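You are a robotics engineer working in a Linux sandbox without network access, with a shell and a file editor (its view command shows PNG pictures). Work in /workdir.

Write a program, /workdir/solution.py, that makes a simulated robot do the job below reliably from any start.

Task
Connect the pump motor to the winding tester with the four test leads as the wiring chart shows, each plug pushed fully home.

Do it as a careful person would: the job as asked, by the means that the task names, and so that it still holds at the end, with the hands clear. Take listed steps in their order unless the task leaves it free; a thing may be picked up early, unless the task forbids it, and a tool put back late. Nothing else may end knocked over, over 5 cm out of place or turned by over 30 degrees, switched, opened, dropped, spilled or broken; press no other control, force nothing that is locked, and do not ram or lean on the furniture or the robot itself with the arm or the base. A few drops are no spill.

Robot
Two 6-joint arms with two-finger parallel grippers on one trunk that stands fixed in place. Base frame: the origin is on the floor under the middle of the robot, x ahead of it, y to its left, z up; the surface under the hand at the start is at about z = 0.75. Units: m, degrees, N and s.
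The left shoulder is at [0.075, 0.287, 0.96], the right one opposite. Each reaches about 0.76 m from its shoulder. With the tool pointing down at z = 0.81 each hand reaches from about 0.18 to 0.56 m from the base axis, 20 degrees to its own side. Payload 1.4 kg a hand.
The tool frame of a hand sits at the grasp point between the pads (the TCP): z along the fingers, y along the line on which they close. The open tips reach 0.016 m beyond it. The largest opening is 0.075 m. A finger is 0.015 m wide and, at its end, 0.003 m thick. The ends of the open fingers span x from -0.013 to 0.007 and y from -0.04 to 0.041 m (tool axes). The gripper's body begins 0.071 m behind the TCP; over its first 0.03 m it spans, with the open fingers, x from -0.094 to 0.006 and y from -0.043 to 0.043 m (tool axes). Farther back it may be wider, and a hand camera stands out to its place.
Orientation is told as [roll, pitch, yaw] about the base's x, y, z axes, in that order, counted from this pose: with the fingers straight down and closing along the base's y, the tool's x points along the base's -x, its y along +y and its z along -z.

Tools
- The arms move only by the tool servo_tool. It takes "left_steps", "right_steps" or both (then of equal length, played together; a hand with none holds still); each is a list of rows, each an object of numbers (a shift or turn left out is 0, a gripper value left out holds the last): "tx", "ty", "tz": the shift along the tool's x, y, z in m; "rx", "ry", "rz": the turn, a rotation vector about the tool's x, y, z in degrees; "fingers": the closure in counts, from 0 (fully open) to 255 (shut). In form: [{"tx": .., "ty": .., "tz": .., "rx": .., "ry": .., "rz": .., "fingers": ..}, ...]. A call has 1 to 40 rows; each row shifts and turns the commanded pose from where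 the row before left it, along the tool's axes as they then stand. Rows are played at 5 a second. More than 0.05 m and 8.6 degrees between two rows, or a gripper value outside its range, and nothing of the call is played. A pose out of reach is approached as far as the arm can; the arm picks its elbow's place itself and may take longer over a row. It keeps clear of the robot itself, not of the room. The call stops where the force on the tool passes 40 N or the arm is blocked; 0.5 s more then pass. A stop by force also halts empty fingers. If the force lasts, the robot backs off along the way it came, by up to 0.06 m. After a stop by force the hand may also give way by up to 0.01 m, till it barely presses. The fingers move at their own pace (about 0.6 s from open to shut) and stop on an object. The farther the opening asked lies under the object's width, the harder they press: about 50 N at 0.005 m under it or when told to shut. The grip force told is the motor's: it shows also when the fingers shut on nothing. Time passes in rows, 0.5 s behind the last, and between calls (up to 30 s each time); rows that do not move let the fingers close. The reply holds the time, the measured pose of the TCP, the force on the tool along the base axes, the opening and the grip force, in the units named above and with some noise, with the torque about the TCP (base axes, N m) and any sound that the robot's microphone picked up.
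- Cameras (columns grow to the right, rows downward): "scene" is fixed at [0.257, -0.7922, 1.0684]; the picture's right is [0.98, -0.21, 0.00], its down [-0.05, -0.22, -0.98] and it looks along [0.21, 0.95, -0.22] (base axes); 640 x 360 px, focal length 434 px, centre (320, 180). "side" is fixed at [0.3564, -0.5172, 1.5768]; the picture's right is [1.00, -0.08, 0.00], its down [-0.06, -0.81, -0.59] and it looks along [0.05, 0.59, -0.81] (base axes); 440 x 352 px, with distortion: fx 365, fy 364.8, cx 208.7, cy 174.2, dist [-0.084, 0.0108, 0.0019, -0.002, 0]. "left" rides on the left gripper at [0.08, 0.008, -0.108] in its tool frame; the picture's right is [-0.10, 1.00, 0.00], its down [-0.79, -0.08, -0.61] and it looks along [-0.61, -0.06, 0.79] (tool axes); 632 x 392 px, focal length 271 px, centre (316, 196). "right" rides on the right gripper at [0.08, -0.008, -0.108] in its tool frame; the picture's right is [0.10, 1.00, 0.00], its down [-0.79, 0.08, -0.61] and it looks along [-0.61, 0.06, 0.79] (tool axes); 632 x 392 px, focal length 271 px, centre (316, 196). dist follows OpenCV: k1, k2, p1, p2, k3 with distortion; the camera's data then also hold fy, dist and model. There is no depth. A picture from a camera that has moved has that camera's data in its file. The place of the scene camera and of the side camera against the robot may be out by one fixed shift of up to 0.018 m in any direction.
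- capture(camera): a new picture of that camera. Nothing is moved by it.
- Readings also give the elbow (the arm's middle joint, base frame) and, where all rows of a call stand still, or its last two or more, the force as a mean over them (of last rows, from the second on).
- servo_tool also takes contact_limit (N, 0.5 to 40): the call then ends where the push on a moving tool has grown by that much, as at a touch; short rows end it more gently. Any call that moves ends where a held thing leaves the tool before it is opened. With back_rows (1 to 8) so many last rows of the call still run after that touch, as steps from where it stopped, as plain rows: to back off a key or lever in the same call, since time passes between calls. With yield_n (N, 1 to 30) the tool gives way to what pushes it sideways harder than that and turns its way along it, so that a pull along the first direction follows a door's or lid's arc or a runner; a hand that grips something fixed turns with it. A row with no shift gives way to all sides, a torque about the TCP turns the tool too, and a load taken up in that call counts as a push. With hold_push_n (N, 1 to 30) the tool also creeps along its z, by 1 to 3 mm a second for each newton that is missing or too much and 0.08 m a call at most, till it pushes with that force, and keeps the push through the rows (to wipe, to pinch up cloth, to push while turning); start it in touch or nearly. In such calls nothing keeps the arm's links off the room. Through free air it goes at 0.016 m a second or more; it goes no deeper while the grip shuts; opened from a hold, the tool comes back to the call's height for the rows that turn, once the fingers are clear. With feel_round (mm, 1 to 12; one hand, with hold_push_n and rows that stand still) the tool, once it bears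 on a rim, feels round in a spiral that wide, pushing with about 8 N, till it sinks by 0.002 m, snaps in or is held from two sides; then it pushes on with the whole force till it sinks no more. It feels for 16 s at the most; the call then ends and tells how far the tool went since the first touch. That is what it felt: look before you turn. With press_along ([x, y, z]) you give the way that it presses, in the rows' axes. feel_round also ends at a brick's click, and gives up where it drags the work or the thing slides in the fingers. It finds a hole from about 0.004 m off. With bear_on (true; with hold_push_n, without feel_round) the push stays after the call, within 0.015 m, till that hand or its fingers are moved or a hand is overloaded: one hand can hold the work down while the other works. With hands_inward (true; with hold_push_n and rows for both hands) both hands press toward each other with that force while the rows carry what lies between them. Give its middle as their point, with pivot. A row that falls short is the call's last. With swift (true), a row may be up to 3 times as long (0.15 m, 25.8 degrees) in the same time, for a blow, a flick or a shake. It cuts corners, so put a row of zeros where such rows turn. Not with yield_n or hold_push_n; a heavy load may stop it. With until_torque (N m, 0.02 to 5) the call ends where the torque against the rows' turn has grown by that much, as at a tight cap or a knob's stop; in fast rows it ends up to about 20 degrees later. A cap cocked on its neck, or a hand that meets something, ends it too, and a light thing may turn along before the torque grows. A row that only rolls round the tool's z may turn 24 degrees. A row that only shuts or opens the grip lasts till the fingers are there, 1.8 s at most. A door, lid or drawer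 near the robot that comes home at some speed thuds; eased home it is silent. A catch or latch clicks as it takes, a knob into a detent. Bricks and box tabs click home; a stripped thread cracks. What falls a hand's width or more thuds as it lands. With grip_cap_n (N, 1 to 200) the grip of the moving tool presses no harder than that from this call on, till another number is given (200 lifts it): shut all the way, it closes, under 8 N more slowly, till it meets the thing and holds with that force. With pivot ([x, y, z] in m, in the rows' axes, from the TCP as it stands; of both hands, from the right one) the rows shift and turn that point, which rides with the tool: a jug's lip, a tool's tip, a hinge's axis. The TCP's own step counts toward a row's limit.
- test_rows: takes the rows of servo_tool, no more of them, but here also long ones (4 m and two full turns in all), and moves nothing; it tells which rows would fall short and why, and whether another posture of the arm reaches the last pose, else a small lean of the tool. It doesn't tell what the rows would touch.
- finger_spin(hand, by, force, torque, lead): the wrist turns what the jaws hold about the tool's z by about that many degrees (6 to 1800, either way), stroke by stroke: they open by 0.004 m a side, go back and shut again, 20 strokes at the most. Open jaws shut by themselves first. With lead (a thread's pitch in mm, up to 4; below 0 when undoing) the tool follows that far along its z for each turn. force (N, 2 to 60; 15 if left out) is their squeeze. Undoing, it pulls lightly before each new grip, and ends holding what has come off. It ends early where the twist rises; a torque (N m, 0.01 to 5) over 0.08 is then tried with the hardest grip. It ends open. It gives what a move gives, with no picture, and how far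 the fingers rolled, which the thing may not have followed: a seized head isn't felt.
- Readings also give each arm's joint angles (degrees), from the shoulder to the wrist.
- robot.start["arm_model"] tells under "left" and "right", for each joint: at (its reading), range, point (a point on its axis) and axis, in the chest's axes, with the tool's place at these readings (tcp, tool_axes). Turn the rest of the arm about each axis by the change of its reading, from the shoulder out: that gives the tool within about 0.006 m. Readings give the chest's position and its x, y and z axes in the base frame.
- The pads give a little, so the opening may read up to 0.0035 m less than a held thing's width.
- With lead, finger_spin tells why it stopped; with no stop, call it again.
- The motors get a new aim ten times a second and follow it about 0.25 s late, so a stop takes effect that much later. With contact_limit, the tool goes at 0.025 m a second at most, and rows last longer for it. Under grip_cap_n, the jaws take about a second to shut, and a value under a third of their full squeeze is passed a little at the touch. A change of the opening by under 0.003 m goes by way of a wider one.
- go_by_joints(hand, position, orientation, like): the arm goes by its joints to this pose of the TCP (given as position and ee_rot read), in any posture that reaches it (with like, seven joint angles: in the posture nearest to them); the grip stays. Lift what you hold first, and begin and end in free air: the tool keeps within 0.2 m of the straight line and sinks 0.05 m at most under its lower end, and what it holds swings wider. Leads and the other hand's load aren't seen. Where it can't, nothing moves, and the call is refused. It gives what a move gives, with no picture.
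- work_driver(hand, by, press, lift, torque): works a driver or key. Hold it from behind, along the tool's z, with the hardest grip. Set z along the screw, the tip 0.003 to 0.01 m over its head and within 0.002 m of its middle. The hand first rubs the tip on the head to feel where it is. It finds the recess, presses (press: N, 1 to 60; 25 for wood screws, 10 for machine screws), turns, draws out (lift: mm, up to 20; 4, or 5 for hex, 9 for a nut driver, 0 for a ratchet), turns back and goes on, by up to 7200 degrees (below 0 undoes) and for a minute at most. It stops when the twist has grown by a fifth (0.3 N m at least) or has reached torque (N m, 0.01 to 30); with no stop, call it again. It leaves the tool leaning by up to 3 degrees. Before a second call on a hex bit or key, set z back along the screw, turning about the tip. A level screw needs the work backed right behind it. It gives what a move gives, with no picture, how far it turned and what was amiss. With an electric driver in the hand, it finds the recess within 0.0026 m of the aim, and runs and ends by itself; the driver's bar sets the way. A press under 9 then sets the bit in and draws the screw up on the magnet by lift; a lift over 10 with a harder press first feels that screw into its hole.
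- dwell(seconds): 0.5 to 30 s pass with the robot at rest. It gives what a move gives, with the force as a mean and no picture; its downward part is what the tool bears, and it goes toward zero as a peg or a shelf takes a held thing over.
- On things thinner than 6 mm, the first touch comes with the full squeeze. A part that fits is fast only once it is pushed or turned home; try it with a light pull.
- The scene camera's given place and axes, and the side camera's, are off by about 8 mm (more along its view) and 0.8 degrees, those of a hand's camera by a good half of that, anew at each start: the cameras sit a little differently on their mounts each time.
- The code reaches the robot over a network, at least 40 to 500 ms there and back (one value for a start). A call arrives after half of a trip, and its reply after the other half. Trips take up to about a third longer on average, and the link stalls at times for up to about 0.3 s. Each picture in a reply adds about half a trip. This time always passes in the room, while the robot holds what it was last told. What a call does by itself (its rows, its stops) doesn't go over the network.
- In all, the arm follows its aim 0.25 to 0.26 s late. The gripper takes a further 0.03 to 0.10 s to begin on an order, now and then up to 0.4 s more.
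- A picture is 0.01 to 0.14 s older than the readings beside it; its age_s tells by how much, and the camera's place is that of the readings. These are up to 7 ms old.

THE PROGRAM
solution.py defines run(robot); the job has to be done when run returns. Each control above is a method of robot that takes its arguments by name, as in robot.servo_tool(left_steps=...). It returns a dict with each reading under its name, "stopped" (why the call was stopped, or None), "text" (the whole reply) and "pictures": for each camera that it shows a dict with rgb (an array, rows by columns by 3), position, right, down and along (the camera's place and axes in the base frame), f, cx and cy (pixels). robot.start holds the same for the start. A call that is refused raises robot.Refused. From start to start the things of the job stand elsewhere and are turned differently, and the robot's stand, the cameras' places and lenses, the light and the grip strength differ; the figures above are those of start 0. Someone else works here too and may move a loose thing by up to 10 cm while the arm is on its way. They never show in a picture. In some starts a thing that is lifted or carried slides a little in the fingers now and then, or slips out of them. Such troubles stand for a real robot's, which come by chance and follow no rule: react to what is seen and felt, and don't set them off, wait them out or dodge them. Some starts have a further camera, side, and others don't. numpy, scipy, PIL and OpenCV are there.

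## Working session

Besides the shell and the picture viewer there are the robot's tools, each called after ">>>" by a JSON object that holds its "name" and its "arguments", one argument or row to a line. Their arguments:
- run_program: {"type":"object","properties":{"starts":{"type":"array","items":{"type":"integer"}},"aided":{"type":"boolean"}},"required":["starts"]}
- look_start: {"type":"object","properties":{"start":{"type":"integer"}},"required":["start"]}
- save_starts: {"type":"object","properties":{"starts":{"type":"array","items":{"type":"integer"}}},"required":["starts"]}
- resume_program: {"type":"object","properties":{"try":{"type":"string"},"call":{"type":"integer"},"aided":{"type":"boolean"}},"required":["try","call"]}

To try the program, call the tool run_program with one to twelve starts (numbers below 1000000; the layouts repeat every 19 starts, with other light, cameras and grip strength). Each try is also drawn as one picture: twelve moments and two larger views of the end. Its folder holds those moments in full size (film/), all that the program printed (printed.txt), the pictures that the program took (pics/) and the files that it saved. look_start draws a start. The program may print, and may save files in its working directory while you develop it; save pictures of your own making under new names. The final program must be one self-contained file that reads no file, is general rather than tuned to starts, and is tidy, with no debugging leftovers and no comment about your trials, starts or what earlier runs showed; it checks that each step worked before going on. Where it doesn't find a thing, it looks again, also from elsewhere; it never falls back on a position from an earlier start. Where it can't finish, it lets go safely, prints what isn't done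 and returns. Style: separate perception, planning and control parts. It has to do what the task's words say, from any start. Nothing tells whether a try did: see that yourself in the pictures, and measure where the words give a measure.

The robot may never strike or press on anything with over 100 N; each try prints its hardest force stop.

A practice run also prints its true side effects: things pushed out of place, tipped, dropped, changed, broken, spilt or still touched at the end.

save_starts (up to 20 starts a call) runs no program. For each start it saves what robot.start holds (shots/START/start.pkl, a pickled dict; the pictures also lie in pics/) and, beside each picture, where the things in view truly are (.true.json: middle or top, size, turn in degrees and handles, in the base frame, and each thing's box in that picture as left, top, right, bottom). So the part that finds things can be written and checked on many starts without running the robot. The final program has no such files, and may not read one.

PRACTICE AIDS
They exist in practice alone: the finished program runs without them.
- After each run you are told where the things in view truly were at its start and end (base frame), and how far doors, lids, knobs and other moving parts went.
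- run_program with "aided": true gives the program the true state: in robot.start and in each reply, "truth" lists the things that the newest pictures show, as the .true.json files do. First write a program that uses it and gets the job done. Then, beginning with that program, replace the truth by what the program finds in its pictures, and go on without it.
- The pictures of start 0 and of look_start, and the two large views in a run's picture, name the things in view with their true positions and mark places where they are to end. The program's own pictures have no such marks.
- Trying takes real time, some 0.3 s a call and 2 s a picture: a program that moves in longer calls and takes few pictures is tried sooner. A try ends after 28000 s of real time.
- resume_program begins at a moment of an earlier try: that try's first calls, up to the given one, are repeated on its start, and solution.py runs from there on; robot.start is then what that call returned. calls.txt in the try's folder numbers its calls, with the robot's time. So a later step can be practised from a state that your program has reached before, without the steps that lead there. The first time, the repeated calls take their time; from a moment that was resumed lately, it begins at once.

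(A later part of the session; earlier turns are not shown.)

```bash
cd /workdir && grep -n "def \|^class " sol_026_tidy.py
```

```text
30:def unit(v):
35:def turn(axis, degrees):
41:def frame(rot, pos):
49:def twist(v):
55:def untwist(pose):
59:def inverse(pose):
64:def apply(pose, points):
69:def shifted(pose, shift):
73:def heading(degrees):
78:def azimuth(v):
82:def wrap(degrees):
86:def angle_between(a, b):
90:def hand_rotation(toward, tilt, lean=0.0):
96:def box_corners(low, high):
100:def robust_fit(misses, start, steps, rounds=6):
110:def straight_line(start, goal, step, max_turn=8.0):
119:class Kinematics:
125:    def __init__(self, model, chest, side):
142:    def chain(self, q):
153:    def forward(self, q):
156:    def levers(self, q):
161:    def solve(self, pose):
181:    def margin(self, q):
213:def finger_sections(gap):
219:def hand_hulls(gap):
254:def blur(image, sigma):
258:def grow(mask, radius):
263:def camera_pose(data):
268:class Picture:
271:    def __init__(self, data, pose):
285:    def pixels(self, in_camera):
288:    def project(self, points):
291:    def rays(self, pixels):
296:    def on_level(self, pixels, height):
300:    def pixels_per_metre(self, point):
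303:    def sample(self, image, points):
308:    def silhouette(self, hulls):
316:    def cover(self, hulls, margin):
320:    def anchor(self, known, in_camera, information):
328:def find_fingertips(pictures, mount):
351:class Panel:
359:    def __init__(self, name):
378:    def search(self, picture, guess, reach, turns):
403:    def render(self, picture, in_camera, origin, size):
412:    def slide(self, picture, pose, origin, marks, reach):
421:    def align(self, picture, guess):
452:            def local(image, width):
485:    def flow(picture, pose, rays):
493:def prism(radius, sides, front, back):
509:def lying_plug(face, degrees):
515:def standing_plug(face, toward):
520:def between_fingers(in_hand):
527:def is_plug(width):
532:def is_home(heights):
538:def plug_middle(plug):
542:class Outline:
546:    def __init__(self, picture, colour, plug, length=BODY + RELIEF):
568:    def misses(self, plug, swell, shift):
583:    def agreement(self, plug):
594:    def shows_face(self, plug):
601:def fit_plug(pictures, colour, guess, freedom):
608:    def pose(x):
611:    def misses(x):
622:def fit_held_plug(pictures, colour, guess, width):
627:def on_bench(places):
631:def find_plugs(picture, colour, low, high):
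641:    def mean(image, along, across):
663:def find_incline(pictures, colour, plug):
671:def find_cables(picture, colour, plugs):
678:def find_covers(picture):
696:def ridge_of(mask):
702:def find_strands(pictures, colour):
728:def direction_at(strands, point):
739:def is_crossed(pictures, plug, socket):
749:class Calibration:
759:    def __init__(self, kinematics, mounts):
766:    def true_joints(self, hand, q):
769:    def tool(self, hand, q):
773:    def joints(self, hand, tool):
780:    def mount(self, hand):
784:    def device(self, name):
787:    def add_plate(self, hand, q, name, in_camera, information):
794:    def add_tips(self, hand, points, rays):
798:    def fit(self):
801:        def misses(x):
814:    def misses(self, hand):
855:def other_end(end):
859:def best(cost):
864:def shortfall(value, wanted, least):
869:def combinations(*values):
873:def hand_points(gap):
885:def hand_spheres(gap):
894:def box_distance(points, pose, low, high):
899:class Room:
902:    def __init__(self, calibration):
906:    def socket(self, colour, device):
911:    def from_slack(self, places):
917:    def boxes(self, working_at):
928:    def spheres(self, hand, q, on_hand):
937:    def clearances(self, hand, q, gap, other=None, working_at=None):
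950:    def strain(self, hand, tools, gap, height=(0.0, -1.0), distance=(0.009, 0.002), other=None, working_at=None):
961:    def route(self, hand, start, goal, gap, other, carrying):
968:        def cost(a, b):
998:def mirrored(hand, toward, tilt, x, y, z):
1003:def grasp_pose(plug, tilt, lean=0.0, skew=0.0, incline=0.0):
1018:def hold_at(tilt):
1025:def clutter(layout, but=None):
1033:def crowding(plugs, places, along, across):
1041:def grasp_costs(room, hand, tools):
1045:def direct_grasps(room, hand, plug):
1053:def carrying_grasps(room, hand, plug):
1060:def upright(in_hand, face, toward):
1068:def standoff(home):
1073:def plan_insertion(room, hand, in_hand, end):
1084:def insertion_cost(room, hand, end):
1090:def plan_spots(room, layout, end, plug):
1116:def laying_costs(room, hand, in_hand, spots):
1122:def cheapest(steps):
1126:def tries_at(place, colour, tried):
1130:def trouble(layout, colour, plug, tried):
1136:def inserting_steps(room, layout, end, plug, tried, hands=HANDS):
1145:def moving_steps(room, layout, end, plug, tried):
1159:def is_aside(plug):
1163:def plan_step(room, layout, end, tried):
1179:def plan_clearing(room, layout, ends, tried):
1186:def plan_grip(room, layout, hand, colour, tried):
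1197:def loose_part(room, strands, end):
1211:def strand_grasps(point, radius, along, own, others):
1232:def plan_fetch(room, strands, end, fetched):
1256:def plan_carry(room, hand, tool, place):
1264:def plan_view(room, hand, socket, around, other):
1286:class HoleSearch:
1289:    def __init__(self, toward):
1294:    def missed(self, place):
1297:    def aim(self):
1305:class Setback(Exception):
1309:class HeldBack(Setback):
1316:def reported_pose(reading, hand):
1321:def closure(gap):
1325:class Arms:
1334:    def __init__(self, robot):
1345:    def joints(self, hand):
1348:    def tool(self, hand):
1351:    def gap(self, hand):
1354:    def state(self, hand):
1357:    def play(self, rows, **options):
1371:    def follow(self, paths, gap=None, bearing=False, **options):
1388:    def line(self, hand, goal, step=0.02, **options):
1395:    def nudge(self, hand, shift):
1402:    def settle(self, hand, goal, within=np.inf):
1412:    def lower(self, hand, goal, beyond):
1423:    def push(self, hand, tool, point, force):
1432:    def way(self, hand, goal, step, carrying):
1448:    def travel(self, goals, gap=None, carrying=False, **options):
1461:    def leave_limits(self, hand):
1470:    def grip(self, hand, gap, **options):
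1475:    def held_width(self, hand):
1481:    def look(self, hand):
1497:class Job:
1512:    def __init__(self, robot):
1527:    def hold(self):
1533:    def look_with_both(self, pose):
1537:    def sight_plate(self, hand, picture, name):
1549:    def survey(self):
1568:    def true_tool(self, hand):
1572:    def anchored_look(self, hand, device):
1586:    def look_at_sockets(self, hand, ends, around):
1597:    def read_table(self, pictures):
1611:    def next_step(self):
1633:    def open_ends(self):
1636:    def is_loose(self, colour):
1639:    def find_again(self, hand, colour, plug):
1649:    def locate(self):
1662:    def see_hold(self):
1673:    def pin_tip(self):
1677:    def plug_height(self, picture, end):
1689:    def rest(self, hand):
1692:    def pick(self, step):
1715:    def fetch(self, step):
1730:    def lay_down(self, wanted=()):
1744:    def release(self, gap):
1747:    def draw(self, hand, reach, height=0.11):
1751:    def uncover(self, under, over):
1776:    def lift_over(self, end):
1794:    def heading_for(self, hand, in_hand, end):
1800:    def come_near(self, hand, in_hand, end, **options):
1813:    def push(self, rot, force):
1820:    def ease(self, tool):
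1823:    def try_hole(self, mouth):
1834:    def push_home(self, mouth, forces=HARD_PUSHES):
1846:    def sweep(self, mouth):
1855:    def plug_in(self, toward, crossed):
1861:        def over(height):
1865:        def hover(height):
1895:    def let_go(self, snapped):
1911:    def insert(self, toward, crossed=False):
1925:    def unplugged(self, end):
1929:    def reseat(self, end):
1963:    def withdraw(self):
1981:    def inspect(self):
2000:    def carry_out(self, step):
2022:    def work(self):
2047:def run(robot):
```

```bash
cd /workdir && cat parts/job.py
```

```text
# ======================================================================================
# The job
# ======================================================================================

# A plug in a hand, with its pose in the tool's frame as it was gripped and as it was last seen.
Hold = namedtuple("Hold", "hand end gripped pose")


class Job:
    """Finds the devices and the leads, and puts the plugs in one by one."""

    # Poses of the left hand (camera's side, tilt, x, y, z); the right hand takes their mirror images.
    REST = (180, 0, 0.29, 0.34, 1.0)
    SURVEY = [(180, -8, 0.42, 0.14, 1.0), (125, 0, 0.43, 0.14, 0.94), (235, 0, 0.40, 0.16, 0.95),
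              (180, -35, 0.46, 0.15, 0.93), (180, -55, 0.47, 0.16, 0.91)]
    WIDER_SURVEY = [(180, -8, 0.40, 0.28, 1.0), (150, -15, 0.36, 0.2, 1.0), (210, -15, 0.36, 0.2, 1.0)]
    LOOKOUTS = [(180, -4, 0.32, 0.13, 0.97), (180, 0, 0.33, 0.32, 0.97), (125, 0, 0.42, 0.16, 0.96),
                (250, 10, 0.42, 0.2, 0.98), (180, -8, 0.41, 0.14, 1.0), (180, 0, 0.33, 0.52, 0.97)]
    MIDDLE_LOOKOUT = (180, -4, 0.33, 0.02, 0.97)

    LIGHT_PUSH, HARD_PUSHES, PULL, TUG = 11, (17, 23, 23, 25, 27), 16, 20
    LIGHT_GRIP, FULL_GRIP = 9, 200

    def __init__(self, robot):
        self.arms = Arms(robot)
        self.calibration, self.room = self.arms.calibration, self.arms.room
        self.panels = {name: Panel(name) for name in SOCKETS}
        self.layout = None
        self.holds = []
        self.drift = {}
        self.latched, self.home = set(), set()  # the ends that were heard to snap in, and those also seen home
        self.checked = set()  # the ends that were pushed or seen from close by since a lead was last taken up
        self.tried, self.fetched = [], []
        self.covers = None  # pairs of leads of which the second lies across the first
        self.snagged, self.tugged = set(), set()  # loose ends that were held back, and their plugged ends
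        self.repeats = Counter()

    @property
    def hold(self):
        """What was picked up last."""
        return self.holds[-1]

    # ---- Looking

    def look_with_both(self, pose):
        self.arms.travel({hand: mirrored(hand, *pose) for hand in HANDS}, gap=FULL_GAP)
        return {hand: self.arms.look(hand) for hand in HANDS}

    def sight_plate(self, hand, picture, name):
        """Looks for a plate in a picture and measures it for the calibration."""
        panel = self.panels[name]
        if name in self.calibration.places:
            guess, score = panel.search(picture, self.calibration.device(name), (0.04, 0.04), range(-8, 9, 4))
        else:
            guess = frame(np.eye(3), [0.55, 0.0, TABLE + PLATE_HEIGHT[name]])
            guess, score = panel.search(picture, guess, (0.12, 0.42), range(-24, 25, 4))
        found = panel.align(picture, guess) if score > 0.42 else None
        trace("plate", hand, name, score, found and found[2])
        if found and found[2] > 0.86:
            self.calibration.add_plate(hand, self.arms.joints(hand), name, *found[:2])

    def survey(self):
        """Finds both devices and calibrates the arms on them."""
        pictures = []
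        for pose in self.SURVEY + self.WIDER_SURVEY:
            if pose in self.WIDER_SURVEY and len(self.calibration.places) == len(SOCKETS):
                break
            with contextlib.suppress(Setback):
                pictures.append(self.look_with_both(pose))
                for hand, name in itertools.product(HANDS, SOCKETS):
                    self.sight_plate(hand, pictures[-1][hand], name)
                self.calibration.fit()
        pictures.append(self.look_with_both(self.LOOKOUTS[0]))
        for hand in HANDS:
            tips = find_fingertips([pair[hand] for pair in pictures], self.calibration.mounts[hand])
            if tips:
                self.calibration.add_tips(hand, *tips)
        self.calibration.fit()
        trace("survey", self.calibration.places, self.calibration.arms, list(self.calibration.tips))
        return len(self.calibration.places) == len(SOCKETS)

    def true_tool(self, hand):
        """The tool's pose, with the drift from the calibration that the last sight of a plate has shown."""
        return self.drift.get(hand, np.eye(4)) @ self.arms.tool(hand)

    def anchored_look(self, hand, device):
        """A picture whose camera is placed by the plate in it, if the plate can be made out."""
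        picture = self.arms.look(hand)
        calibrated, plate = picture.pose, self.calibration.device(device)
        picture.pose = self.drift.get(hand, np.eye(4)) @ calibrated
        found = self.panels[device].align(picture, plate)
        if found and found[2] > 0.8:
            in_camera, information, _ = found
            if hand not in self.drift:
                self.calibration.add_plate(hand, self.arms.joints(hand), device, in_camera, information)
            picture.anchor(plate, in_camera, information)
            self.drift[hand] = picture.pose @ inverse(calibrated)
        trace("anchor", hand, device, found and found[2], 1000 * untwist(inverse(plate) @ self.drift.get(hand, np.eye(4)) @ plate))
        return picture

    def look_at_sockets(self, hand, ends, around):
        """An anchored picture of sockets of one device, from about this direction; None if there is none."""
        middle = np.mean([self.room.socket(*end) for end in ends], 0)
        view = plan_view(self.room, hand, middle, around, self.arms.state(OTHER[hand]))
        if view is None:
            return None
        self.arms.travel({hand: view}, gap=SHUT_GAP)
        self.drift = {}
        picture = self.anchored_look(hand, ends[0][1])
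        return picture if self.drift else None

    def read_table(self, pictures):
        """The loose plugs and the cables that these pictures show."""
        plugs = {colour: [] for colour in WIRING}
        for colour, own in plugs.items():
            found = [f for picture in pictures for f in find_plugs(picture, colour, *BENCH)]
            for plug, score in sorted(found, key=lambda f: -f[1]):
                middle = plug_middle(plug)
                free = all(box_distance(middle, *box) > 0.003 for box in self.room.boxes(None))
                if free and score > 0.9 and all(np.linalg.norm(middle - plug_middle(known)) > 0.014 for known in own):
                    own.append(plug)
                    trace("loose", colour, plug[:3, 3], azimuth(plug[:3, 2]), score)
        cables = {colour: np.vstack([find_cables(picture, colour, own) for picture in pictures])
                  for colour, own in plugs.items()}
        return Layout(plugs, cables, pictures)

    def next_step(self):
        """Looks over the table, from more places if need be, for a way to go on with the next open end.
        An end that has given much trouble waits for the others."""
        effort = Counter(step.end for step in self.tried + 2 * self.fetched)
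        ends = sorted(self.open_ends(), key=lambda end: effort[end] // 7)
        pictures = []
        for pose in self.LOOKOUTS if ends else ():
            pictures += self.look_with_both(pose).values()
            self.layout = self.read_table(pictures)
            if self.covers is None:
                self.covers = set().union(*map(find_covers, pictures))
            step = plan_step(self.room, self.layout, ends[0], self.tried)
            if step and step.cost < FETCH_COST:
                return step
        strands = {colour: find_strands(pictures, colour) for colour in WIRING}
        for end in ends:
            step = cheapest([plan_step(self.room, self.layout, end, self.tried),
                             plan_fetch(self.room, strands, end, self.fetched)])
            if step:
                return step
        return None

    def open_ends(self):
        return [end for end in ENDS if end not in self.room.plugged]

    def is_loose(self, colour):
        return all(end[0] != colour for end in self.room.plugged)

    def find_again(self, hand, colour, plug):
        """A loose plug's pose from close by, and its incline."""
        picture, place = self.arms.look(hand), plug_middle(plug)
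        for found, _ in find_plugs(picture, colour, place - 0.06, place + 0.06):
            if np.linalg.norm(plug_middle(found) - place) < 0.014:
                incline = find_incline([picture, *self.layout.pictures], colour, found)
                trace("hover", 1000 * (found - plug)[:3, 3], incline, angle_between(found[:3, 2], plug[:3, 2]))
                if angle_between(found[:3, 2], plug[:3, 2]) < 15 + incline:
                    return found, incline
        raise Setback("the plug is not where it was")

    def locate(self):
        """The held plug's pose as both hands' cameras see it against the plate, the poorer agreement, and
        whether a cable passes under it."""
        hand, end, _, pose = self.hold
        width = self.arms.held_width(hand)
        if not is_plug(width):
            raise Setback("the plug has slipped out")
        pictures = [self.anchored_look(seeing, end[1]) for seeing in (hand, OTHER[hand])]
        plug, seen = fit_held_plug(pictures, end[0], self.true_tool(hand) @ pose, width)
        trace("locate", width, "tip", 1000 * (apply(plug, PIN * Z) - self.room.socket(*end)), "dir", plug[:3, 2], "seen", seen.ravel(), "moved", 1000 * untwist(inverse(self.true_tool(hand) @ pose) @ plug))
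        overlay(pictures, plug)
        if seen[:, 1].max() < 0.55:
            raise Setback("the plug cannot be made out in the fingers")
        return plug, seen[seen[:, 0] > 0.1, 1].min(initial=1.0), is_crossed(pictures, plug, self.room.socket(*end))

    def see_hold(self):
        """Takes note of how the plug sits in the fingers, which must be much as it was gripped.
        Tells whether a cable passes under it."""
        plug, agreement, crossed = self.locate()
        pose = between_fingers(inverse(self.true_tool(self.hold.hand)) @ plug)
        slide = (inverse(self.hold.gripped) @ pose)[:3, 3]
        trace("hold", 1000 * slide, agreement, crossed)
        if agreement < 0.5 or np.abs(slide - 0.001 * Y).max() > 0.0055:
            raise Setback("the plug has slid in the fingers")
        self.holds[-1] = self.hold._replace(pose=frame(self.hold.gripped[:3, :3], pose[:3, 3]))
        return crossed

    def pin_tip(self):
        """Where the held plug's pin ends, from the mouth of its socket."""
        return apply(self.locate()[0], PIN * Z) - self.room.socket(*self.hold.end)

    def plug_height(self, picture, end):
        """How far a plug stands out of its socket: infinite if it is not there, None if the view is blocked.
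        That it is home can only be told from its foot."""
        socket = self.room.socket(*end)
        plug, [(visible, agreement)] = fit_plug([picture], end[0], standing_plug(socket, 0.0), STANDING)
        trace("seat", end, 1000 * (plug[:3, 3] - socket), plug[:3, 2], visible, agreement)
        overlay([picture], plug)
        height = plug[2, 3] - socket[2] if agreement > 0.75 else np.inf
        if visible < 0.5 or height < PROUD and not Outline(picture, end[0], plug).shows_face(plug):
            return None
        return height

    # ---- Handling

    def rest(self, hand):
        self.arms.travel({hand: mirrored(hand, *self.REST)})

    def pick(self, step):
        """Grips a lying plug and lifts it."""
        arms, hand, plug = self.arms, step.hand, step.plug
        self.tried.append(step)
        trace("STEP", step.cost, step.end, step.hand, step.plug[:3, 3], azimuth(step.plug[:3, 2]), step.grasp, step.spot is not None and (step.spot[:3, 3], azimuth(step.spot[:3, 2])))
        if not self.holds:
            self.rest(OTHER[hand])
        arms.travel({hand: shifted(grasp_pose(plug, *step.grasp)[0], 0.035 * Z)}, gap=PICK_GAP)
        plug, incline = self.find_again(hand, step.end[0], plug)
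        tool, in_hand = grasp_pose(plug, *step.grasp, incline)
        if incline and not np.isfinite(grasp_costs(self.room, hand, tool[None])[0]):
            raise Setback("the plug cannot be gripped as it lies")
        arms.settle(hand, shifted(tool, 0.018 * Z), 0.0012)
        height = arms.lower(hand, tool, 0.0065)
        trace("touch", 1000 * (arms.tool(hand) - tool)[:3, 3])
        if height > 0.008:
            raise Setback("a finger came down on something")
        arms.grip(hand, 0.0)
        if not is_plug(arms.held_width(hand)):
            arms.grip(hand, PICK_GAP)
            raise Setback("the grip is not on the plug")
        self.holds.append(Hold(hand, step.end, in_hand, in_hand))
        if not arms.nudge(hand, 0.045 * Z) or not is_plug(arms.held_width(hand)):
            raise Setback("the plug did not come up")

    def fetch(self, step):
        """Takes a lead by its cable, lightly enough for it to slip if it is caught, and lays it in the open."""
        arms, hand = self.arms, step.hand
        self.fetched.append(step)
        self.tried = [earlier for earlier in self.tried if earlier.end[0] != step.end[0]]
        trace("FETCH", step.cost, step.end, hand, plug_middle(step.plug), step.plug[:3, 2], step.tool[:3, 2], step.gap)
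        self.rest(OTHER[hand])
        arms.travel({hand: shifted(step.tool, 0.05 * Z)}, gap=step.gap)
        arms.settle(hand, shifted(step.tool, 0.02 * Z), 0.0012)
        arms.lower(hand, step.tool, 0.004)
        arms.grip(hand, 0.0, grip_cap_n=self.LIGHT_GRIP)
        trace("fetching", 1000 * (arms.tool(hand) - step.tool)[:3, 3], arms.gap(hand))
        in_hand = inverse(step.tool) @ step.plug
        self.holds.append(Hold(hand, step.end, in_hand, in_hand))
        arms.nudge(hand, 0.05 * Z)
        self.lay_down()

    def lay_down(self, wanted=()):
        """Lays the held plug on the table, in one of the wanted spots if the hand can reach it."""
        arms, (hand, end, gripped, _) = self.arms, self.hold
        costs, spots = plan_spots(self.room, self.layout, end, arms.tool(hand) @ gripped)
        costs, spots = np.r_[np.full(len(wanted), -9.0), costs], np.array([*wanted, *spots])
        index = best(costs + laying_costs(self.room, hand, gripped, spots))
        if index is None:
            raise Setback("there is no place to lay the plug")
        tool = spots[index] @ inverse(gripped)
        arms.travel({hand: shifted(tool, 0.03 * Z)}, carrying=True)
        arms.lower(hand, tool, 0.002)
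        trace("laid", (arms.tool(hand) - tool)[2, 3])
        self.release(PICK_GAP)
        arms.nudge(hand, 0.05 * Z)

    def release(self, gap):
        self.arms.grip(self.holds.pop().hand, gap, grip_cap_n=self.FULL_GRIP)

    def draw(self, hand, reach, height=0.11):
        """The pose in which a hand holds its plug over the bench, so far to its own side."""
        return plan_carry(self.room, hand, self.arms.tool(hand), [0.35, SIDE[hand] * reach, TABLE + height])

    def uncover(self, under, over):
        """Draws a lead off the one that it lies across, and lays it down to the side. If they are woven
        together, the other hand draws the lower one the other way, and keeps it."""
< truncated lines 283-298 >
...     for reach in (0.6, 0.76):
            drawn = {outer: (reach, 0.11), inner: (reach - 0.4, 0.15)}
            arms.travel({hand: self.draw(hand, *drawn[hand]) for hand, _, _, _ in self.holds}, carrying=True)
        self.covers -= {(under, over), (over, under)}
        self.holds.reverse()
        self.lay_down(lying_plug([0.45, side * 0.39, LYING], np.array([-105.0, -90, -75]) * side))
        self.rest(outer)

    def lift_over(self, end):
        """Frees a lead that has fallen behind the device that it is plugged into, and is caught round its outer
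        side: swings it over the top to the front. The plugged end is to be pushed home again."""
        arms, plugged = self.arms, other_end(end)
        hand = NEAR_HAND[plugged[1]]
        step = plan_grip(self.room, self.layout, hand, end[0], self.tried)
        self.snagged.remove(end)
        self.tugged.add(plugged)
        self.home.discard(plugged)
        trace("LIFTOVER", end)
        if not step:
            raise Setback("the caught lead cannot be gripped")
        self.pick(step._replace(end=end))
        top = self.room.socket(*plugged) + (BODY + RELIEF) * Z
        for place in top + np.array(OVERHEAD) * [1, SIDE[hand], 1]:
            with contextlib.suppress(Setback):
                arms.travel({hand: plan_carry(self.room, hand, arms.tool(hand), place)}, contact_limit=self.TUG)
            trace("overhead", place, arms.tool(hand)[:3, 3])
        self.lay_down()

    def heading_for(self, hand, in_hand, end):
        cost, toward = plan_insertion(self.room, hand, in_hand, end)
        if not np.isfinite(cost):
            raise Setback("the plug sits badly in the fingers")
        return toward

    def come_near(self, hand, in_hand, end, **options):
        """Brings a hand in front of a socket and the other one to watch it; returns the fingers' heading."""
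        arms, watcher, socket = self.arms, OTHER[hand], self.room.socket(*end)
        toward = self.heading_for(hand, in_hand, end)
        home = upright(in_hand, socket, toward)
        arms.travel({hand: standoff(home)}, **options)
        view = plan_view(self.room, watcher, socket, toward + 110 * SIDE[watcher],
                         (self.calibration.joints(hand, shifted(home, PIN * Z))[0], HELD_GAP))
        if view is not None:
            arms.travel({watcher: view}, gap=SHUT_GAP)
        self.drift = {}
        return toward

    def push(self, rot, force):
        """Pushes the held plug down; tells whether it has snapped home."""
        arms, hand = self.arms, self.hold.hand
        snaps = arms.snaps
        start = arms.tool(hand)  # debug
        arms.push(hand, frame(rot, arms.tool(hand)[:3, 3] - 0.003 * Z), self.hold.pose[:3, 3], force)
        trace("pushed", force, arms.snaps > snaps, 1000 * (arms.tool(hand) - start)[:3, 3], np.degrees(Rotation.from_matrix(arms.tool(hand)[:3, :3] @ rot.T).as_rotvec()), arms.reading.get(hand + "_mean force"))
        return arms.snaps > snaps

    def ease(self, tool):
        self.arms.push(self.hold.hand, tool, self.hold.pose[:3, 3], 0.0)
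        trace("eased", 1000 * (self.arms.tool(self.hold.hand) - tool)[:3, 3], self.arms.reading.get(self.hold.hand + "_mean force"))

    def try_hole(self, mouth):
        """Dips the pin to the tool's pose `mouth` and leans on it; returns where its tip has got to."""
        hand, drift = self.hold.hand, dict(self.drift)
        self.arms.line(hand, shifted(mouth, -0.005 * Z), 0.004, bearing=True)
        trace("dipped", 1000 * (self.arms.tool(hand) - mouth)[:3, 3])
        if self.push(mouth[:3, :3], self.LIGHT_PUSH):
            return -PIN * Z
        self.drift[hand] = shifted(drift.get(hand, np.eye(4)), Arms.FLEX * self.LIGHT_PUSH)
        tip = self.pin_tip()
        self.drift = drift
        return tip

    def push_home(self, mouth, forces=HARD_PUSHES):
        """Pushes the plug, whose pin is in its hole, harder until it has snapped in and bears on the plate,
        and eases off."""
        snaps = self.arms.snaps
        for force in forces:
            self.push(mouth[:3, :3], force)
            if self.arms.reading["stopped"] or self.arms.snaps > snaps and force >= self.HARD_PUSHES[1]:
                break
        self.ease(shifted(mouth, -PIN * Z))
        self.checked.add(self.hold.end)
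        return self.arms.snaps > snaps

    def sweep(self, mouth):
        """Draws the pin along the plate, across the socket, to take a cable away from there."""
        hand, end, _, _ = self.hold
        first, last = SWEEPS[self.repeats["sweep", end] % len(SWEEPS)]
        self.repeats["sweep", end] += 1
        trace("SWEEP", first, last)
        for place in ((0, 0, 0.022), (*first, 0.022), (*first, 0.0), (*last, 0.0), (*last, 0.005)):
            goal = shifted(mouth, self.calibration.device(end[1])[:3, :3] @ place)
            self.arms.nudge(hand, (goal - self.arms.tool(hand))[:3, 3])
            trace("swept", 1000 * (self.arms.tool(hand) - mouth)[:3, 3])

    def plug_in(self, toward, crossed):
        """Clears the socket of cables and tries the pin where its hole is likeliest until it goes in.
        Tells whether it has snapped home."""
        arms, (hand, end, _, _) = self.arms, self.hold
        socket, search = self.room.socket(*end), HoleSearch(toward)

        def over(height):
            tool = upright(self.hold.pose, socket + np.r_[search.aim(), PIN + height], toward)
            return inverse(self.drift.get(hand, np.eye(4))) @ tool

        def hover(height):
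            arms.settle(hand, over(height))
            return self.see_hold()

        hover(0.022)
        toward = self.heading_for(hand, self.hold.pose, end)
        crossed = crossed or hover(0.006)
        for _ in SWEEPS:
            if crossed:
                self.sweep(over(0.0))
                crossed = hover(0.006)
        for _ in range(5):
            arms.settle(hand, over(0.003), 0.0004)
            astray = (arms.tool(hand) - over(0.0))[:3, 3]
            trace("ready", 1000 * search.aim(), 1000 * astray)
            mouth, snaps = shifted(arms.tool(hand), -astray[2] * Z), arms.snaps
            tip = self.try_hole(mouth)
            if arms.snaps > snaps:
                self.push_home(mouth, self.HARD_PUSHES[:2])
                return True
            if tip[2] < -0.0042 and np.linalg.norm(tip[:2]) < 0.006:
                trace("CAUGHT", 1000 * tip)
                if self.push_home(mouth):
                    return True
                tip = self.pin_tip()
                if tip[2] < -0.6 * PIN and np.linalg.norm(tip[:2]) < 0.0035:
                    return False
            trace("MISSED", 1000 * tip)
            self.ease(shifted(mouth, 0.003 * Z))
            search.missed(search.aim() + astray[:2])
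            hover(0.006)
        raise Setback("the pin does not find its hole")

    def let_go(self, snapped):
        """Opens the fingers around a plug that stands in its socket, draws them back and sees that it is home."""
        arms, (hand, end, _, _) = self.arms, self.hold
        self.room.plugged.add(end)
        if snapped:
            self.latched.add(end)
        self.release(FREE_GAP)
        back = -unit(arms.tool(hand)[:3, 2] * [1, 1, 0])
        arms.nudge(hand, 0.035 * back + 0.004 * Z)
        arms.nudge(hand, 0.04 * back + 0.04 * Z)
        height = self.plug_height(self.anchored_look(OTHER[hand], end[1]), end)
        self.calibration.fit()
        if end not in self.latched or height is not None and height > PROUD:
            raise Setback("the plug is not home")
        self.home.add(end)
        trace("HOME", end)

    def insert(self, toward, crossed=False):
        """Puts the held plug in the socket that the hand has come near."""
        arms, (hand, end, _, _) = self.arms, self.hold
        try:
            snapped = self.plug_in(toward, crossed)
        except Setback:
            if not is_plug(arms.gap(hand)):
                self.room.plugged.add(end)
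                self.release(FREE_GAP)
            arms.nudge(hand, 0.02 * Z)
            arms.nudge(hand, 0.01 * Z - 0.05 * heading(toward))
            raise
        self.let_go(snapped)

    def unplugged(self, end):
        self.room.plugged.remove(end)
        self.latched.discard(end)

    def reseat(self, end):
        """Grips a plug that stands in its socket anew and pushes it home. If that has not helped before,
        a cable may be caught under it, so it is pulled out and put in again."""
        arms, socket = self.arms, self.room.socket(*end)
        self.repeats[end] += 1
        hand = min(HANDS, key=lambda hand: plan_insertion(self.room, hand, USUAL_HOLD, end)[0])
        toward = self.come_near(hand, USUAL_HOLD, end, gap=PICK_GAP)
        pictures = [self.anchored_look(seeing, end[1]) for seeing in (hand, OTHER[hand])]
        plug, seen = fit_plug(pictures, end[0], standing_plug(socket + 0.004 * Z, 0.0), STANDING)
        trace("reseat", 1000 * (plug[:3, 3] - socket), plug[:3, 2], seen.ravel())
        overlay(pictures, plug)
        if seen[:, 1].max() < 0.7:
            self.unplugged(end)
            raise Setback("the plug is out of its socket")
        heights = [self.plug_height(picture, end) for picture in pictures]
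        if end in self.latched - self.tugged and is_home(heights):
            self.checked.add(end)
            self.home.add(end)
            return
        tool = inverse(self.drift.get(hand, np.eye(4))) @ upright(USUAL_HOLD, plug[:3, 3], toward)
        arms.settle(hand, shifted(tool, -0.03 * tool[:3, 2]), 0.0015)
        arms.settle(hand, tool, 0.0015)
        arms.grip(hand, 0.0)
        self.holds.append(Hold(hand, end, USUAL_HOLD, USUAL_HOLD))
        mouth = shifted(arms.tool(hand), (socket[2] + PIN - plug[2, 3]) * Z)
        gripped = is_plug(arms.held_width(hand))
        stuck = end not in self.latched or plug[2, 3] - socket[2] > 2 * PROUD
        if gripped and stuck and self.repeats[end] > 1:
            arms.push(hand, mouth, USUAL_HOLD[:3, 3], -self.PULL)
            trace("PULLED", 1000 * (arms.tool(hand) - mouth)[:3, 3])
            self.ease(shifted(mouth, 0.022 * Z))
            self.unplugged(end)
            arms.popped = False
            self.insert(toward, crossed=True)
        else:
            self.let_go(gripped and self.push_home(mouth, (self.LIGHT_PUSH, *self.HARD_PUSHES)))

    def withdraw(self):
        """Lays down what the hands still hold, a snagged lead where it came from, and brings them to rest."""
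        arms = self.arms
        while self.holds:
            hand, end, _, _ = self.hold
            if len(self.holds) == 1:
                self.rest(OTHER[hand])
            self.repeats["laying"] += 1
            if arms.held_width(hand) > 0.002 and self.repeats["laying"] <= 3:
                self.lay_down([step.plug for step in self.tried if step.end == end and end in self.snagged][-1:])
            else:
                self.release(PICK_GAP)
            self.repeats["laying"] = 0
        for hand in sorted(HANDS, key=lambda hand: -SIDE[hand] * arms.tool(hand)[1, 3]):
            if arms.tool(hand)[2, 3] < TABLE + 0.03:
                arms.nudge(hand, 0.05 * Z)
            self.rest(hand)

    def inspect(self):
        """Looks at the plugs that may have been disturbed, and takes back those that are not seen to be home."""
        popped, self.arms.popped = self.arms.popped, False
        for device, hand in NEAR_HAND.items():
            heights = {end: [] for end in ENDS if end[1] == device and end in self.home}
            for around in (180, 140, 220):
                unsure = [end for end in heights if not is_home(heights[end])]
                if unsure:
                    picture = self.look_at_sockets(hand, unsure, around)
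                    for end in heights if picture else ():
                        heights[end].append(self.plug_height(picture, end))
            for end, own in heights.items():
                trace("inspected", end, own, end in self.checked)
                hidden = all(height is None for height in own)
                if not is_home(own) and not (hidden and end in self.checked and not popped):
                    self.home.remove(end)
                    if popped:
                        self.latched.discard(end)
            self.rest(hand)

    def carry_out(self, step):
        """Does a step, or first what has to come before it."""
        colour = step.end[0]
        self.checked.clear()
        covering = [over for under, over in sorted(self.covers) if under == colour and self.is_loose(under)
                    and self.is_loose(over) and self.repeats[under, over] < 2]
        if isinstance(step, Fetch):
            self.fetch(step)
        elif step.end in self.snagged and not self.is_loose(colour):
            self.lift_over(step.end)
        elif covering:
            self.uncover(colour, covering[0])
        else:
            later = [end for end in ENDS[4:] if end[0] != colour and self.is_loose(end[0])]
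            step = plan_clearing(self.room, self.layout, later, self.tried) or step
            self.pick(step)
            if step.spot is not None:
                self.lay_down([step.spot])
        if self.holds:
            hand, end, gripped, _ = self.hold
            self.insert(self.come_near(hand, gripped, end, carrying=True))

    def work(self):
        """Goes on until all plugs are home or nothing more can be done. They are inspected at the end,
        and whenever one was heard to pop out."""
        for _ in range(70):
            try:
                self.withdraw()
                if self.arms.popped or len(self.home) == len(ENDS):
                    self.inspect()
                    if len(self.home) == len(ENDS):
                        return
                proud = [end for end in ENDS if end in self.room.plugged - self.home and self.repeats[end] < 4]
                step = None if proud else self.next_step()
                if proud:
                    self.reseat(proud[0])
                elif step:
                    self.carry_out(step)
                else:
                    return
            except HeldBack:
                trace("SETBACK", sys.exc_info()[1])
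                self.snagged |= {end for hand, end, _, _ in self.holds
                                 if other_end(end) in self.room.plugged and is_plug(self.arms.gap(hand))}
            except (Setback, self.arms.robot.Refused, ValueError, cv2.error):
                trace("SETBACK", sys.exc_info()[1])
                continue


def run(robot):
    job = Job(robot)
    try:
        if job.survey():
            job.work()
        job.withdraw()
    except (Setback, robot.Refused) as setback:
        print("Gave up:", setback)
    for colour, device in ENDS:
        if (colour, device) not in job.home:
            print(f"Not done: the {colour} lead is not plugged home in {WIRING[colour][device]} on the {device}.")
```

```bash
cd /workdir && cat parts/plugs.py parts/facts.py
```

```text
def prism(radius, sides, front, back):
    ring = heading(np.arange(sides) * 360.0 / sides) * radius
    return np.vstack([ring + Z * front, ring + Z * back])


PLUG_HULLS = [prism(0.0075, 6, 0.0, -BODY), prism(0.004, 8, -BODY, -BODY - RELIEF)]

# How far a plug may be from a guess, along and about its axes through a pivot behind its face;
# how much of its length is matched; and the largest miss that counts at first.
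Freedom = namedtuple("Freedom", "spread pivot length gate")
LOOSE = Freedom([0.01, 0.0015, 0.01, 0.04, 0.3, 0.15], BODY / 2, BODY + RELIEF, 0.008)
PROPPED = Freedom([0.004, 0.004, 0.004, 0.3, 0.3, 0.15], BODY / 2, BODY + RELIEF, 0.008)
HELD = Freedom([0.001, 0.003, 0.003, 0.02, 0.015, 0.02], 0.026, 0.018, 0.003)
STANDING = Freedom([0.0008, 0.0008, 0.006, 0.05, 0.05, 0.3], BODY / 2, BODY + RELIEF, 0.006)


def lying_plug(face, degrees):
    """The pose of a plug that lies on one of its flats with its pin pointing this way; its y is up."""
    along = heading(degrees)
    return frame(np.stack([np.cross(Z, along), Z + 0 * along, along], -1), face)


def standing_plug(face, toward):
    """The pose of a plug with its pin down, as fingers that point `toward` hold it."""
    return frame(np.array([np.cross(heading(toward), Z), -heading(toward), -Z]).T, face)


def between_fingers(in_hand):
    """A plug's pose in the tool's frame, rolled about its pin so that its x lies the way the fingers close."""
    pin = in_hand[:3, 2]
    up = unit(np.cross(pin, Y * np.sign(in_hand[1, 0])))
    return frame(np.stack([np.cross(up, pin), up, pin], -1), in_hand[:3, 3])


def is_plug(width):
    """Whether fingers that stand this far apart hold a plug's body."""
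    return 0.0105 < width < 0.0168


def is_home(heights):
    """Whether a plug is home by these measures of its height, of which None stands for a blocked view."""
    seen = [height for height in heights if height is not None]
    return bool(seen) and np.median(seen) < PROUD


def plug_middle(plug):
    return plug[..., :3, 3] - plug[..., :3, 2] * BODY / 2


class Outline:
    """The edge of one colour in a picture, around the first `length` of a plug that is expected there.
    Parts as thin as a cable are left out."""

    def __init__(self, picture, colour, plug, length=BODY + RELIEF):
        glare = picture.tints[colour] & picture.silhouette([apply(plug, prism(0.005, 8, -0.004, -BODY))])
        self.picture, self.mask = picture, picture.masks[colour] | glare
        self.scale = picture.pixels_per_metre(plug_middle(plug))
        self.unknown = ~picture.free | grow(np.any([m for c, m in picture.masks.items() if c != colour], 0), 2)
        self.unknown[[0, -1]] = self.unknown[:, [0, -1]] = True
        core = ~grow(~(self.mask | self.unknown), 0.003 * self.scale)
        self.thick = self.mask & grow(core, 0.0042 * self.scale)
        near = self.thick & picture.silhouette([apply(plug, prism(0.02, 8, 0.012, -BODY - RELIEF))])
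        slope = -np.dstack(np.gradient(blur(self.mask.astype(np.float32), 1.5))[::-1])
        points, normals, cut = [], [], []
        for du, dv in ((1, 0), (-1, 0), (0, 1), (0, -1)):
            v, u = np.nonzero((near & ~np.roll(self.mask, (-dv, -du), (0, 1)))[1:-1, 1:-1])
            v, u = v + 1, u + 1
            points.append(np.c_[u + du / 2, v + dv / 2])
            normals.append(slope[v, u] + slope[v + dv, u + du] + [1e-3 * du, 1e-3 * dv])
            cut.append(self.unknown[v + dv, u + du])
        face, rear = picture.project(apply(plug, [0 * Z, -length * Z]))
        front = (np.vstack(points) - rear) @ (face - rear) > 0
        self.points, self.normals = np.vstack(points)[front], unit(np.vstack(normals))[front]
        self.cut = np.concatenate(cut)[front]

    def misses(self, plug, swell, shift):
        """How far (m) each edge point lies outside the plug's silhouette, which is swollen and shifted by
        so many pixels. Where something may hide the rest of the plug, lying inside is no miss."""
        distances = []
        for hull in PLUG_HULLS:
            pixels = self.picture.project(apply(plug, hull)) + shift
            corners = pixels[cv2.convexHull(pixels.astype(np.float32), returnPoints=False)[:, 0]]
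            edges = np.roll(corners, -1, 0) - corners
            outward = unit(edges[:, ::-1] * [1, -1] + 1e-9)
            beyond = self.points @ outward.T - np.sum(corners * outward, 1)
            facing = (self.normals @ outward.T > -0.5) | self.cut[:, None]
            distances.append(np.where(facing, beyond, -1e3).max(1))
        miss = (np.min(distances, 0) - swell) / self.scale
        return np.where(self.cut, np.maximum(miss, 0), miss)

    def agreement(self, plug):
        """The visible share of the plug's body, and how well the colour fills it and no more (at best 1)."""
        body = self.picture.silhouette([apply(plug, prism(0.0066, 12, -0.0005, -BODY))])
        whole = 2 * 0.0066 * BODY * self.scale ** 2
        inside = body & (self.mask | ~self.unknown)
        around = self.picture.silhouette([apply(plug, prism(0.012, 12, 0.005, -BODY + 0.004))])
        around &= ~grow(self.picture.silhouette([apply(plug, PLUG_HULLS[0])]), 1 + 0.001 * self.scale) & ~self.unknown
        fill = (self.mask & inside).sum() / max(inside.sum(), 1)
        spill = (self.thick & around).sum() / max(around.sum(), 1)
        return inside.sum() / max(body.sum(), 0.4 * whole), fill - spill

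    def shows_face(self, plug):
        """Whether most of the rim of the plug's face is in plain view."""
        face, rear = self.picture.project(apply(plug, [0 * Z, -BODY * Z]))
        rim = (self.normals @ unit(face - rear) > 0.6) & ~self.cut & (np.abs(self.misses(plug, 0, 0)) < 0.0012)
        return rim.sum() > 0.009 * self.scale


def fit_plug(pictures, colour, guess, freedom):
    """Fits the plug's silhouette to its colour in the pictures, each of which may be a little out.
    Returns its pose and the agreement with each picture."""
    outlines = [Outline(picture, colour, guess, freedom.length) for picture in pictures]
    spread = np.concatenate([freedom.spread] + [[0.5, 0.0004 * o.scale, 0.0004 * o.scale] for o in outlines])
    pivot = frame(np.eye(3), -freedom.pivot * Z)

    def pose(x):
        return guess @ pivot @ twist(x[:6]) @ inverse(pivot)

    def misses(x):
        found = np.concatenate([outline.misses(pose(x), own[0], own[1:])
                                for outline, own in zip(outlines, x[6:].reshape(-1, 3))])
        return np.r_[x / spread, found / 0.0012], np.r_[np.ones(len(x)), 1 / (1 + (found / gate) ** 2) ** 2]

    x = np.zeros(len(spread))
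    for gate in np.geomspace(freedom.gate, 0.001, 4):
        x = robust_fit(misses, x, np.r_[[1e-5] * 3, [1e-3] * 3, [0.01] * 3 * len(outlines)], rounds=3)
    return pose(x), np.array([outline.agreement(pose(x)) for outline in outlines])


def fit_held_plug(pictures, colour, guess, width):
    """Fits a plug that is gripped over its flats or over its corners."""
    return fit_plug(pictures, colour, guess @ frame(turn(Z, 30.0 if width < 0.0129 else 0.0), 0 * Z), HELD)


def on_bench(places):
    return ((BENCH[0] < places) & (places < BENCH[1])).all(-1)


def find_plugs(picture, colour, low, high):
    """The plugs of this colour that lie on the table between two corners (x, y), each with a score."""
    cell = 0.0015
    x, y = np.meshgrid(np.arange(low[0], high[0], cell), np.arange(low[1], high[1], cell), indexing="ij")
    table = np.dstack([x, y, np.full_like(x, LYING)])
    mask = picture.sample(picture.masks[colour], table)
    metal = picture.sample((picture.saturation < 0.45) & picture.free, table)
    thick = np.argwhere(ndimage.distance_transform_edt(mask > 0.5) * cell > 0.0052)[:4000]
    turns = np.arange(0, 360, 10)

    def mean(image, along, across):
        offsets = np.array([[a, b, 0.0] for a in along for b in across]) / cell
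        at = thick[:, None, None] + np.einsum("tij,nj->tni", turn(Z, turns), offsets)[..., :2]
        return ndimage.map_coordinates(image, np.moveaxis(at, -1, 0), order=0).mean(-1)

    score = (mean(mask, (-0.014, -0.007, 0.007, 0.014), (-0.0045, 0.0045))
             - 0.7 * mean(mask, (0.022, 0.027), (-0.004, 0, 0.004))
             - 0.5 * mean(mask, (-0.023, -0.01, 0.01), (-0.012, 0.012))
             + 0.3 * mean(mask, (-0.021, -0.025, -0.03), (0,))
             + 0.3 * mean(metal, (0.021, 0.024, 0.027), (0,)))
    found = []
    while score.size and score.max() > 0.85:
        i, t = np.unravel_index(score.argmax(), score.shape)
        guess = lying_plug(table[tuple(thick[i])] + heading(turns[t]) * BODY / 2, turns[t])
        plug, [(visible, agreement)] = fit_plug([picture], colour, guess, LOOSE)
        if visible > 0.6 and agreement > 0.75:
            found.append((plug, visible * agreement * score[i, t]))
        offset = (thick - thick[i]) * cell @ turn(Z, turns[t])[:2, :2]
        score[(np.abs(offset) < [0.026, 0.011]).all(1)] = 0
    return found


def find_incline(pictures, colour, plug):
    """By how many degrees a loose plug's pin points down because its cable props up its rear end.
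    It counts as lying flat unless three pictures agree on more."""
    fitted, seen = fit_plug(pictures, colour, plug, PROPPED)
    incline = np.degrees(np.arcsin(-fitted[2, 2]))
    return incline if 8 < incline < 32 and (seen.prod(1) > 0.6).sum() >= 3 else 0.0


def find_cables(picture, colour, plugs):
    """Places (x, y) on the table that show this colour, apart from these plugs."""
    hidden = grow(picture.silhouette([apply(plug, hull) for plug in plugs for hull in PLUG_HULLS]), 2)
    places = picture.on_level(np.argwhere(picture.masks[colour] & ~hidden)[:, ::-1], TABLE + 0.003)[:, :2]
    return np.unique(np.round(places[on_bench(places)] / 0.003), axis=0) * 0.003


def find_covers(picture):
    """Pairs of colours of which the second passes over the first, cutting its picture in two."""
    pieces = {}
    for colour, mask in picture.masks.items():
        labels = ndimage.label(mask, np.ones((3, 3)))[0]
        pieces[colour] = labels * (np.bincount(labels.ravel())[labels] >= 25)
    covers = set()
    for under, over in itertools.permutations(pieces, 2):
        meeting = pieces[under] * grow(pieces[over] > 0, 4)
        spots, count = ndimage.label(grow(meeting > 0, 12))
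        for spot in range(1, count + 1):
            inside = (spots == spot) & (meeting > 0)
            place = picture.on_level(np.argwhere(inside).mean(0)[::-1], TABLE)
            if np.ptp(meeting[inside]) and on_bench(place[:2]) and picture.pixels_per_metre(place) > 650:
                covers.add((under, over))
    return covers


# ======================================================================================
# The job and the things it is done with
# ======================================================================================

TABLE = 0.75
BENCH = np.array([[0.18, -0.75], [0.62, 0.75]])  # the corners (x, y) between which loose leads are looked for
SOCKETS = {"motor": ("Z2", "PE", "U1", "U2"), "tester": ("MAIN", "AUX", "COM", "EARTH")}
NEAR_HAND = {"motor": "left", "tester": "right"}
SOCKET_Y = (0.06, 0.02, -0.02, -0.06)
WIRING = {"red": {"motor": "U1", "tester": "MAIN"}, "blue": {"motor": "Z2", "tester": "AUX"},
          "yellow": {"motor": "U2", "tester": "COM"}, "green": {"motor": "PE", "tester": "EARTH"}}
HUES = {"red": (340, 375), "yellow": (36, 62), "green": (115, 168), "blue": (212, 245)}
PLATE_HEIGHT = {"motor": 0.0478, "tester": 0.054}
SEAT = 0.0006  # from a plate to the face of a plug that is home
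PROUD = 0.0009  # a plug that stands higher than that is not home

# A plug's frame lies in the middle of its body's front face, with z along the pin.
PIN, BODY, RELIEF = 0.013, 0.033, 0.010
LYING = TABLE + 0.0065

# Sections of a finger in the tool's frame: z, back x, front x, thickness.
FINGER = np.array([[0.0165, -0.003, 0.006, 0.003], [0.010, -0.013, 0.006, 0.004], [-0.013, -0.031, 0.006, 0.0065],
                   [-0.050, -0.060, 0.008, 0.022], [-0.071, -0.094, 0.008, 0.022]])
FINGERTIP = np.array([0.0058, 0.0015, 0.016])
FULL_GAP = 0.075
PAD_END = np.array([[x, y, 0.016] for x in (-0.013, 0.0065) for y in (-0.017, 0.017)])


def finger_sections(gap):
    """The corners of both fingers' sections, indexed by finger, section and corner."""
    return np.array([[[[x, side * (gap / 2 + y), z] for x in (back, front) for y in (0, thickness)]
                      for z, back, front, thickness in FINGER] for side in (-1, 1)])


def hand_hulls(gap):
    """Convex pieces of a gripper in the tool's frame."""
    pieces = [finger[part].reshape(-1, 3) for finger in finger_sections(gap) for part in (np.s_[:3], np.s_[2:])]
    return pieces + [box_corners((-0.094, -0.05, -0.10), (0.008, 0.05, -0.062))]


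# Boxes (low and high corner) in the frame of each device's plate, and in the base frame.
DEVICE_BOXES = {
    "motor": [((-0.041, -0.09, -0.1), (0.024, 0.09, 0.0)), ((-0.068, -0.112, -0.1), (0.1, 0.112, -0.041)),
              ((0.026, -0.105, -0.1), (0.095, 0.1, 0.03))],
    "tester": [((-0.046, -0.096, -0.1), (0.068, 0.096, 0.0)), ((-0.04, -0.115, -0.1), (0.06, 0.115, -0.047)),
               ((0.028, -0.096, -0.1), (0.068, 0.096, 0.038))]}
CHART_BOX = ((0.1, -1.0, -0.1), (1.0, 1.0, 0.4))
STAND_BOX = ((-0.3, -0.5, 0.0), (0.165, 0.5, 0.865))
```

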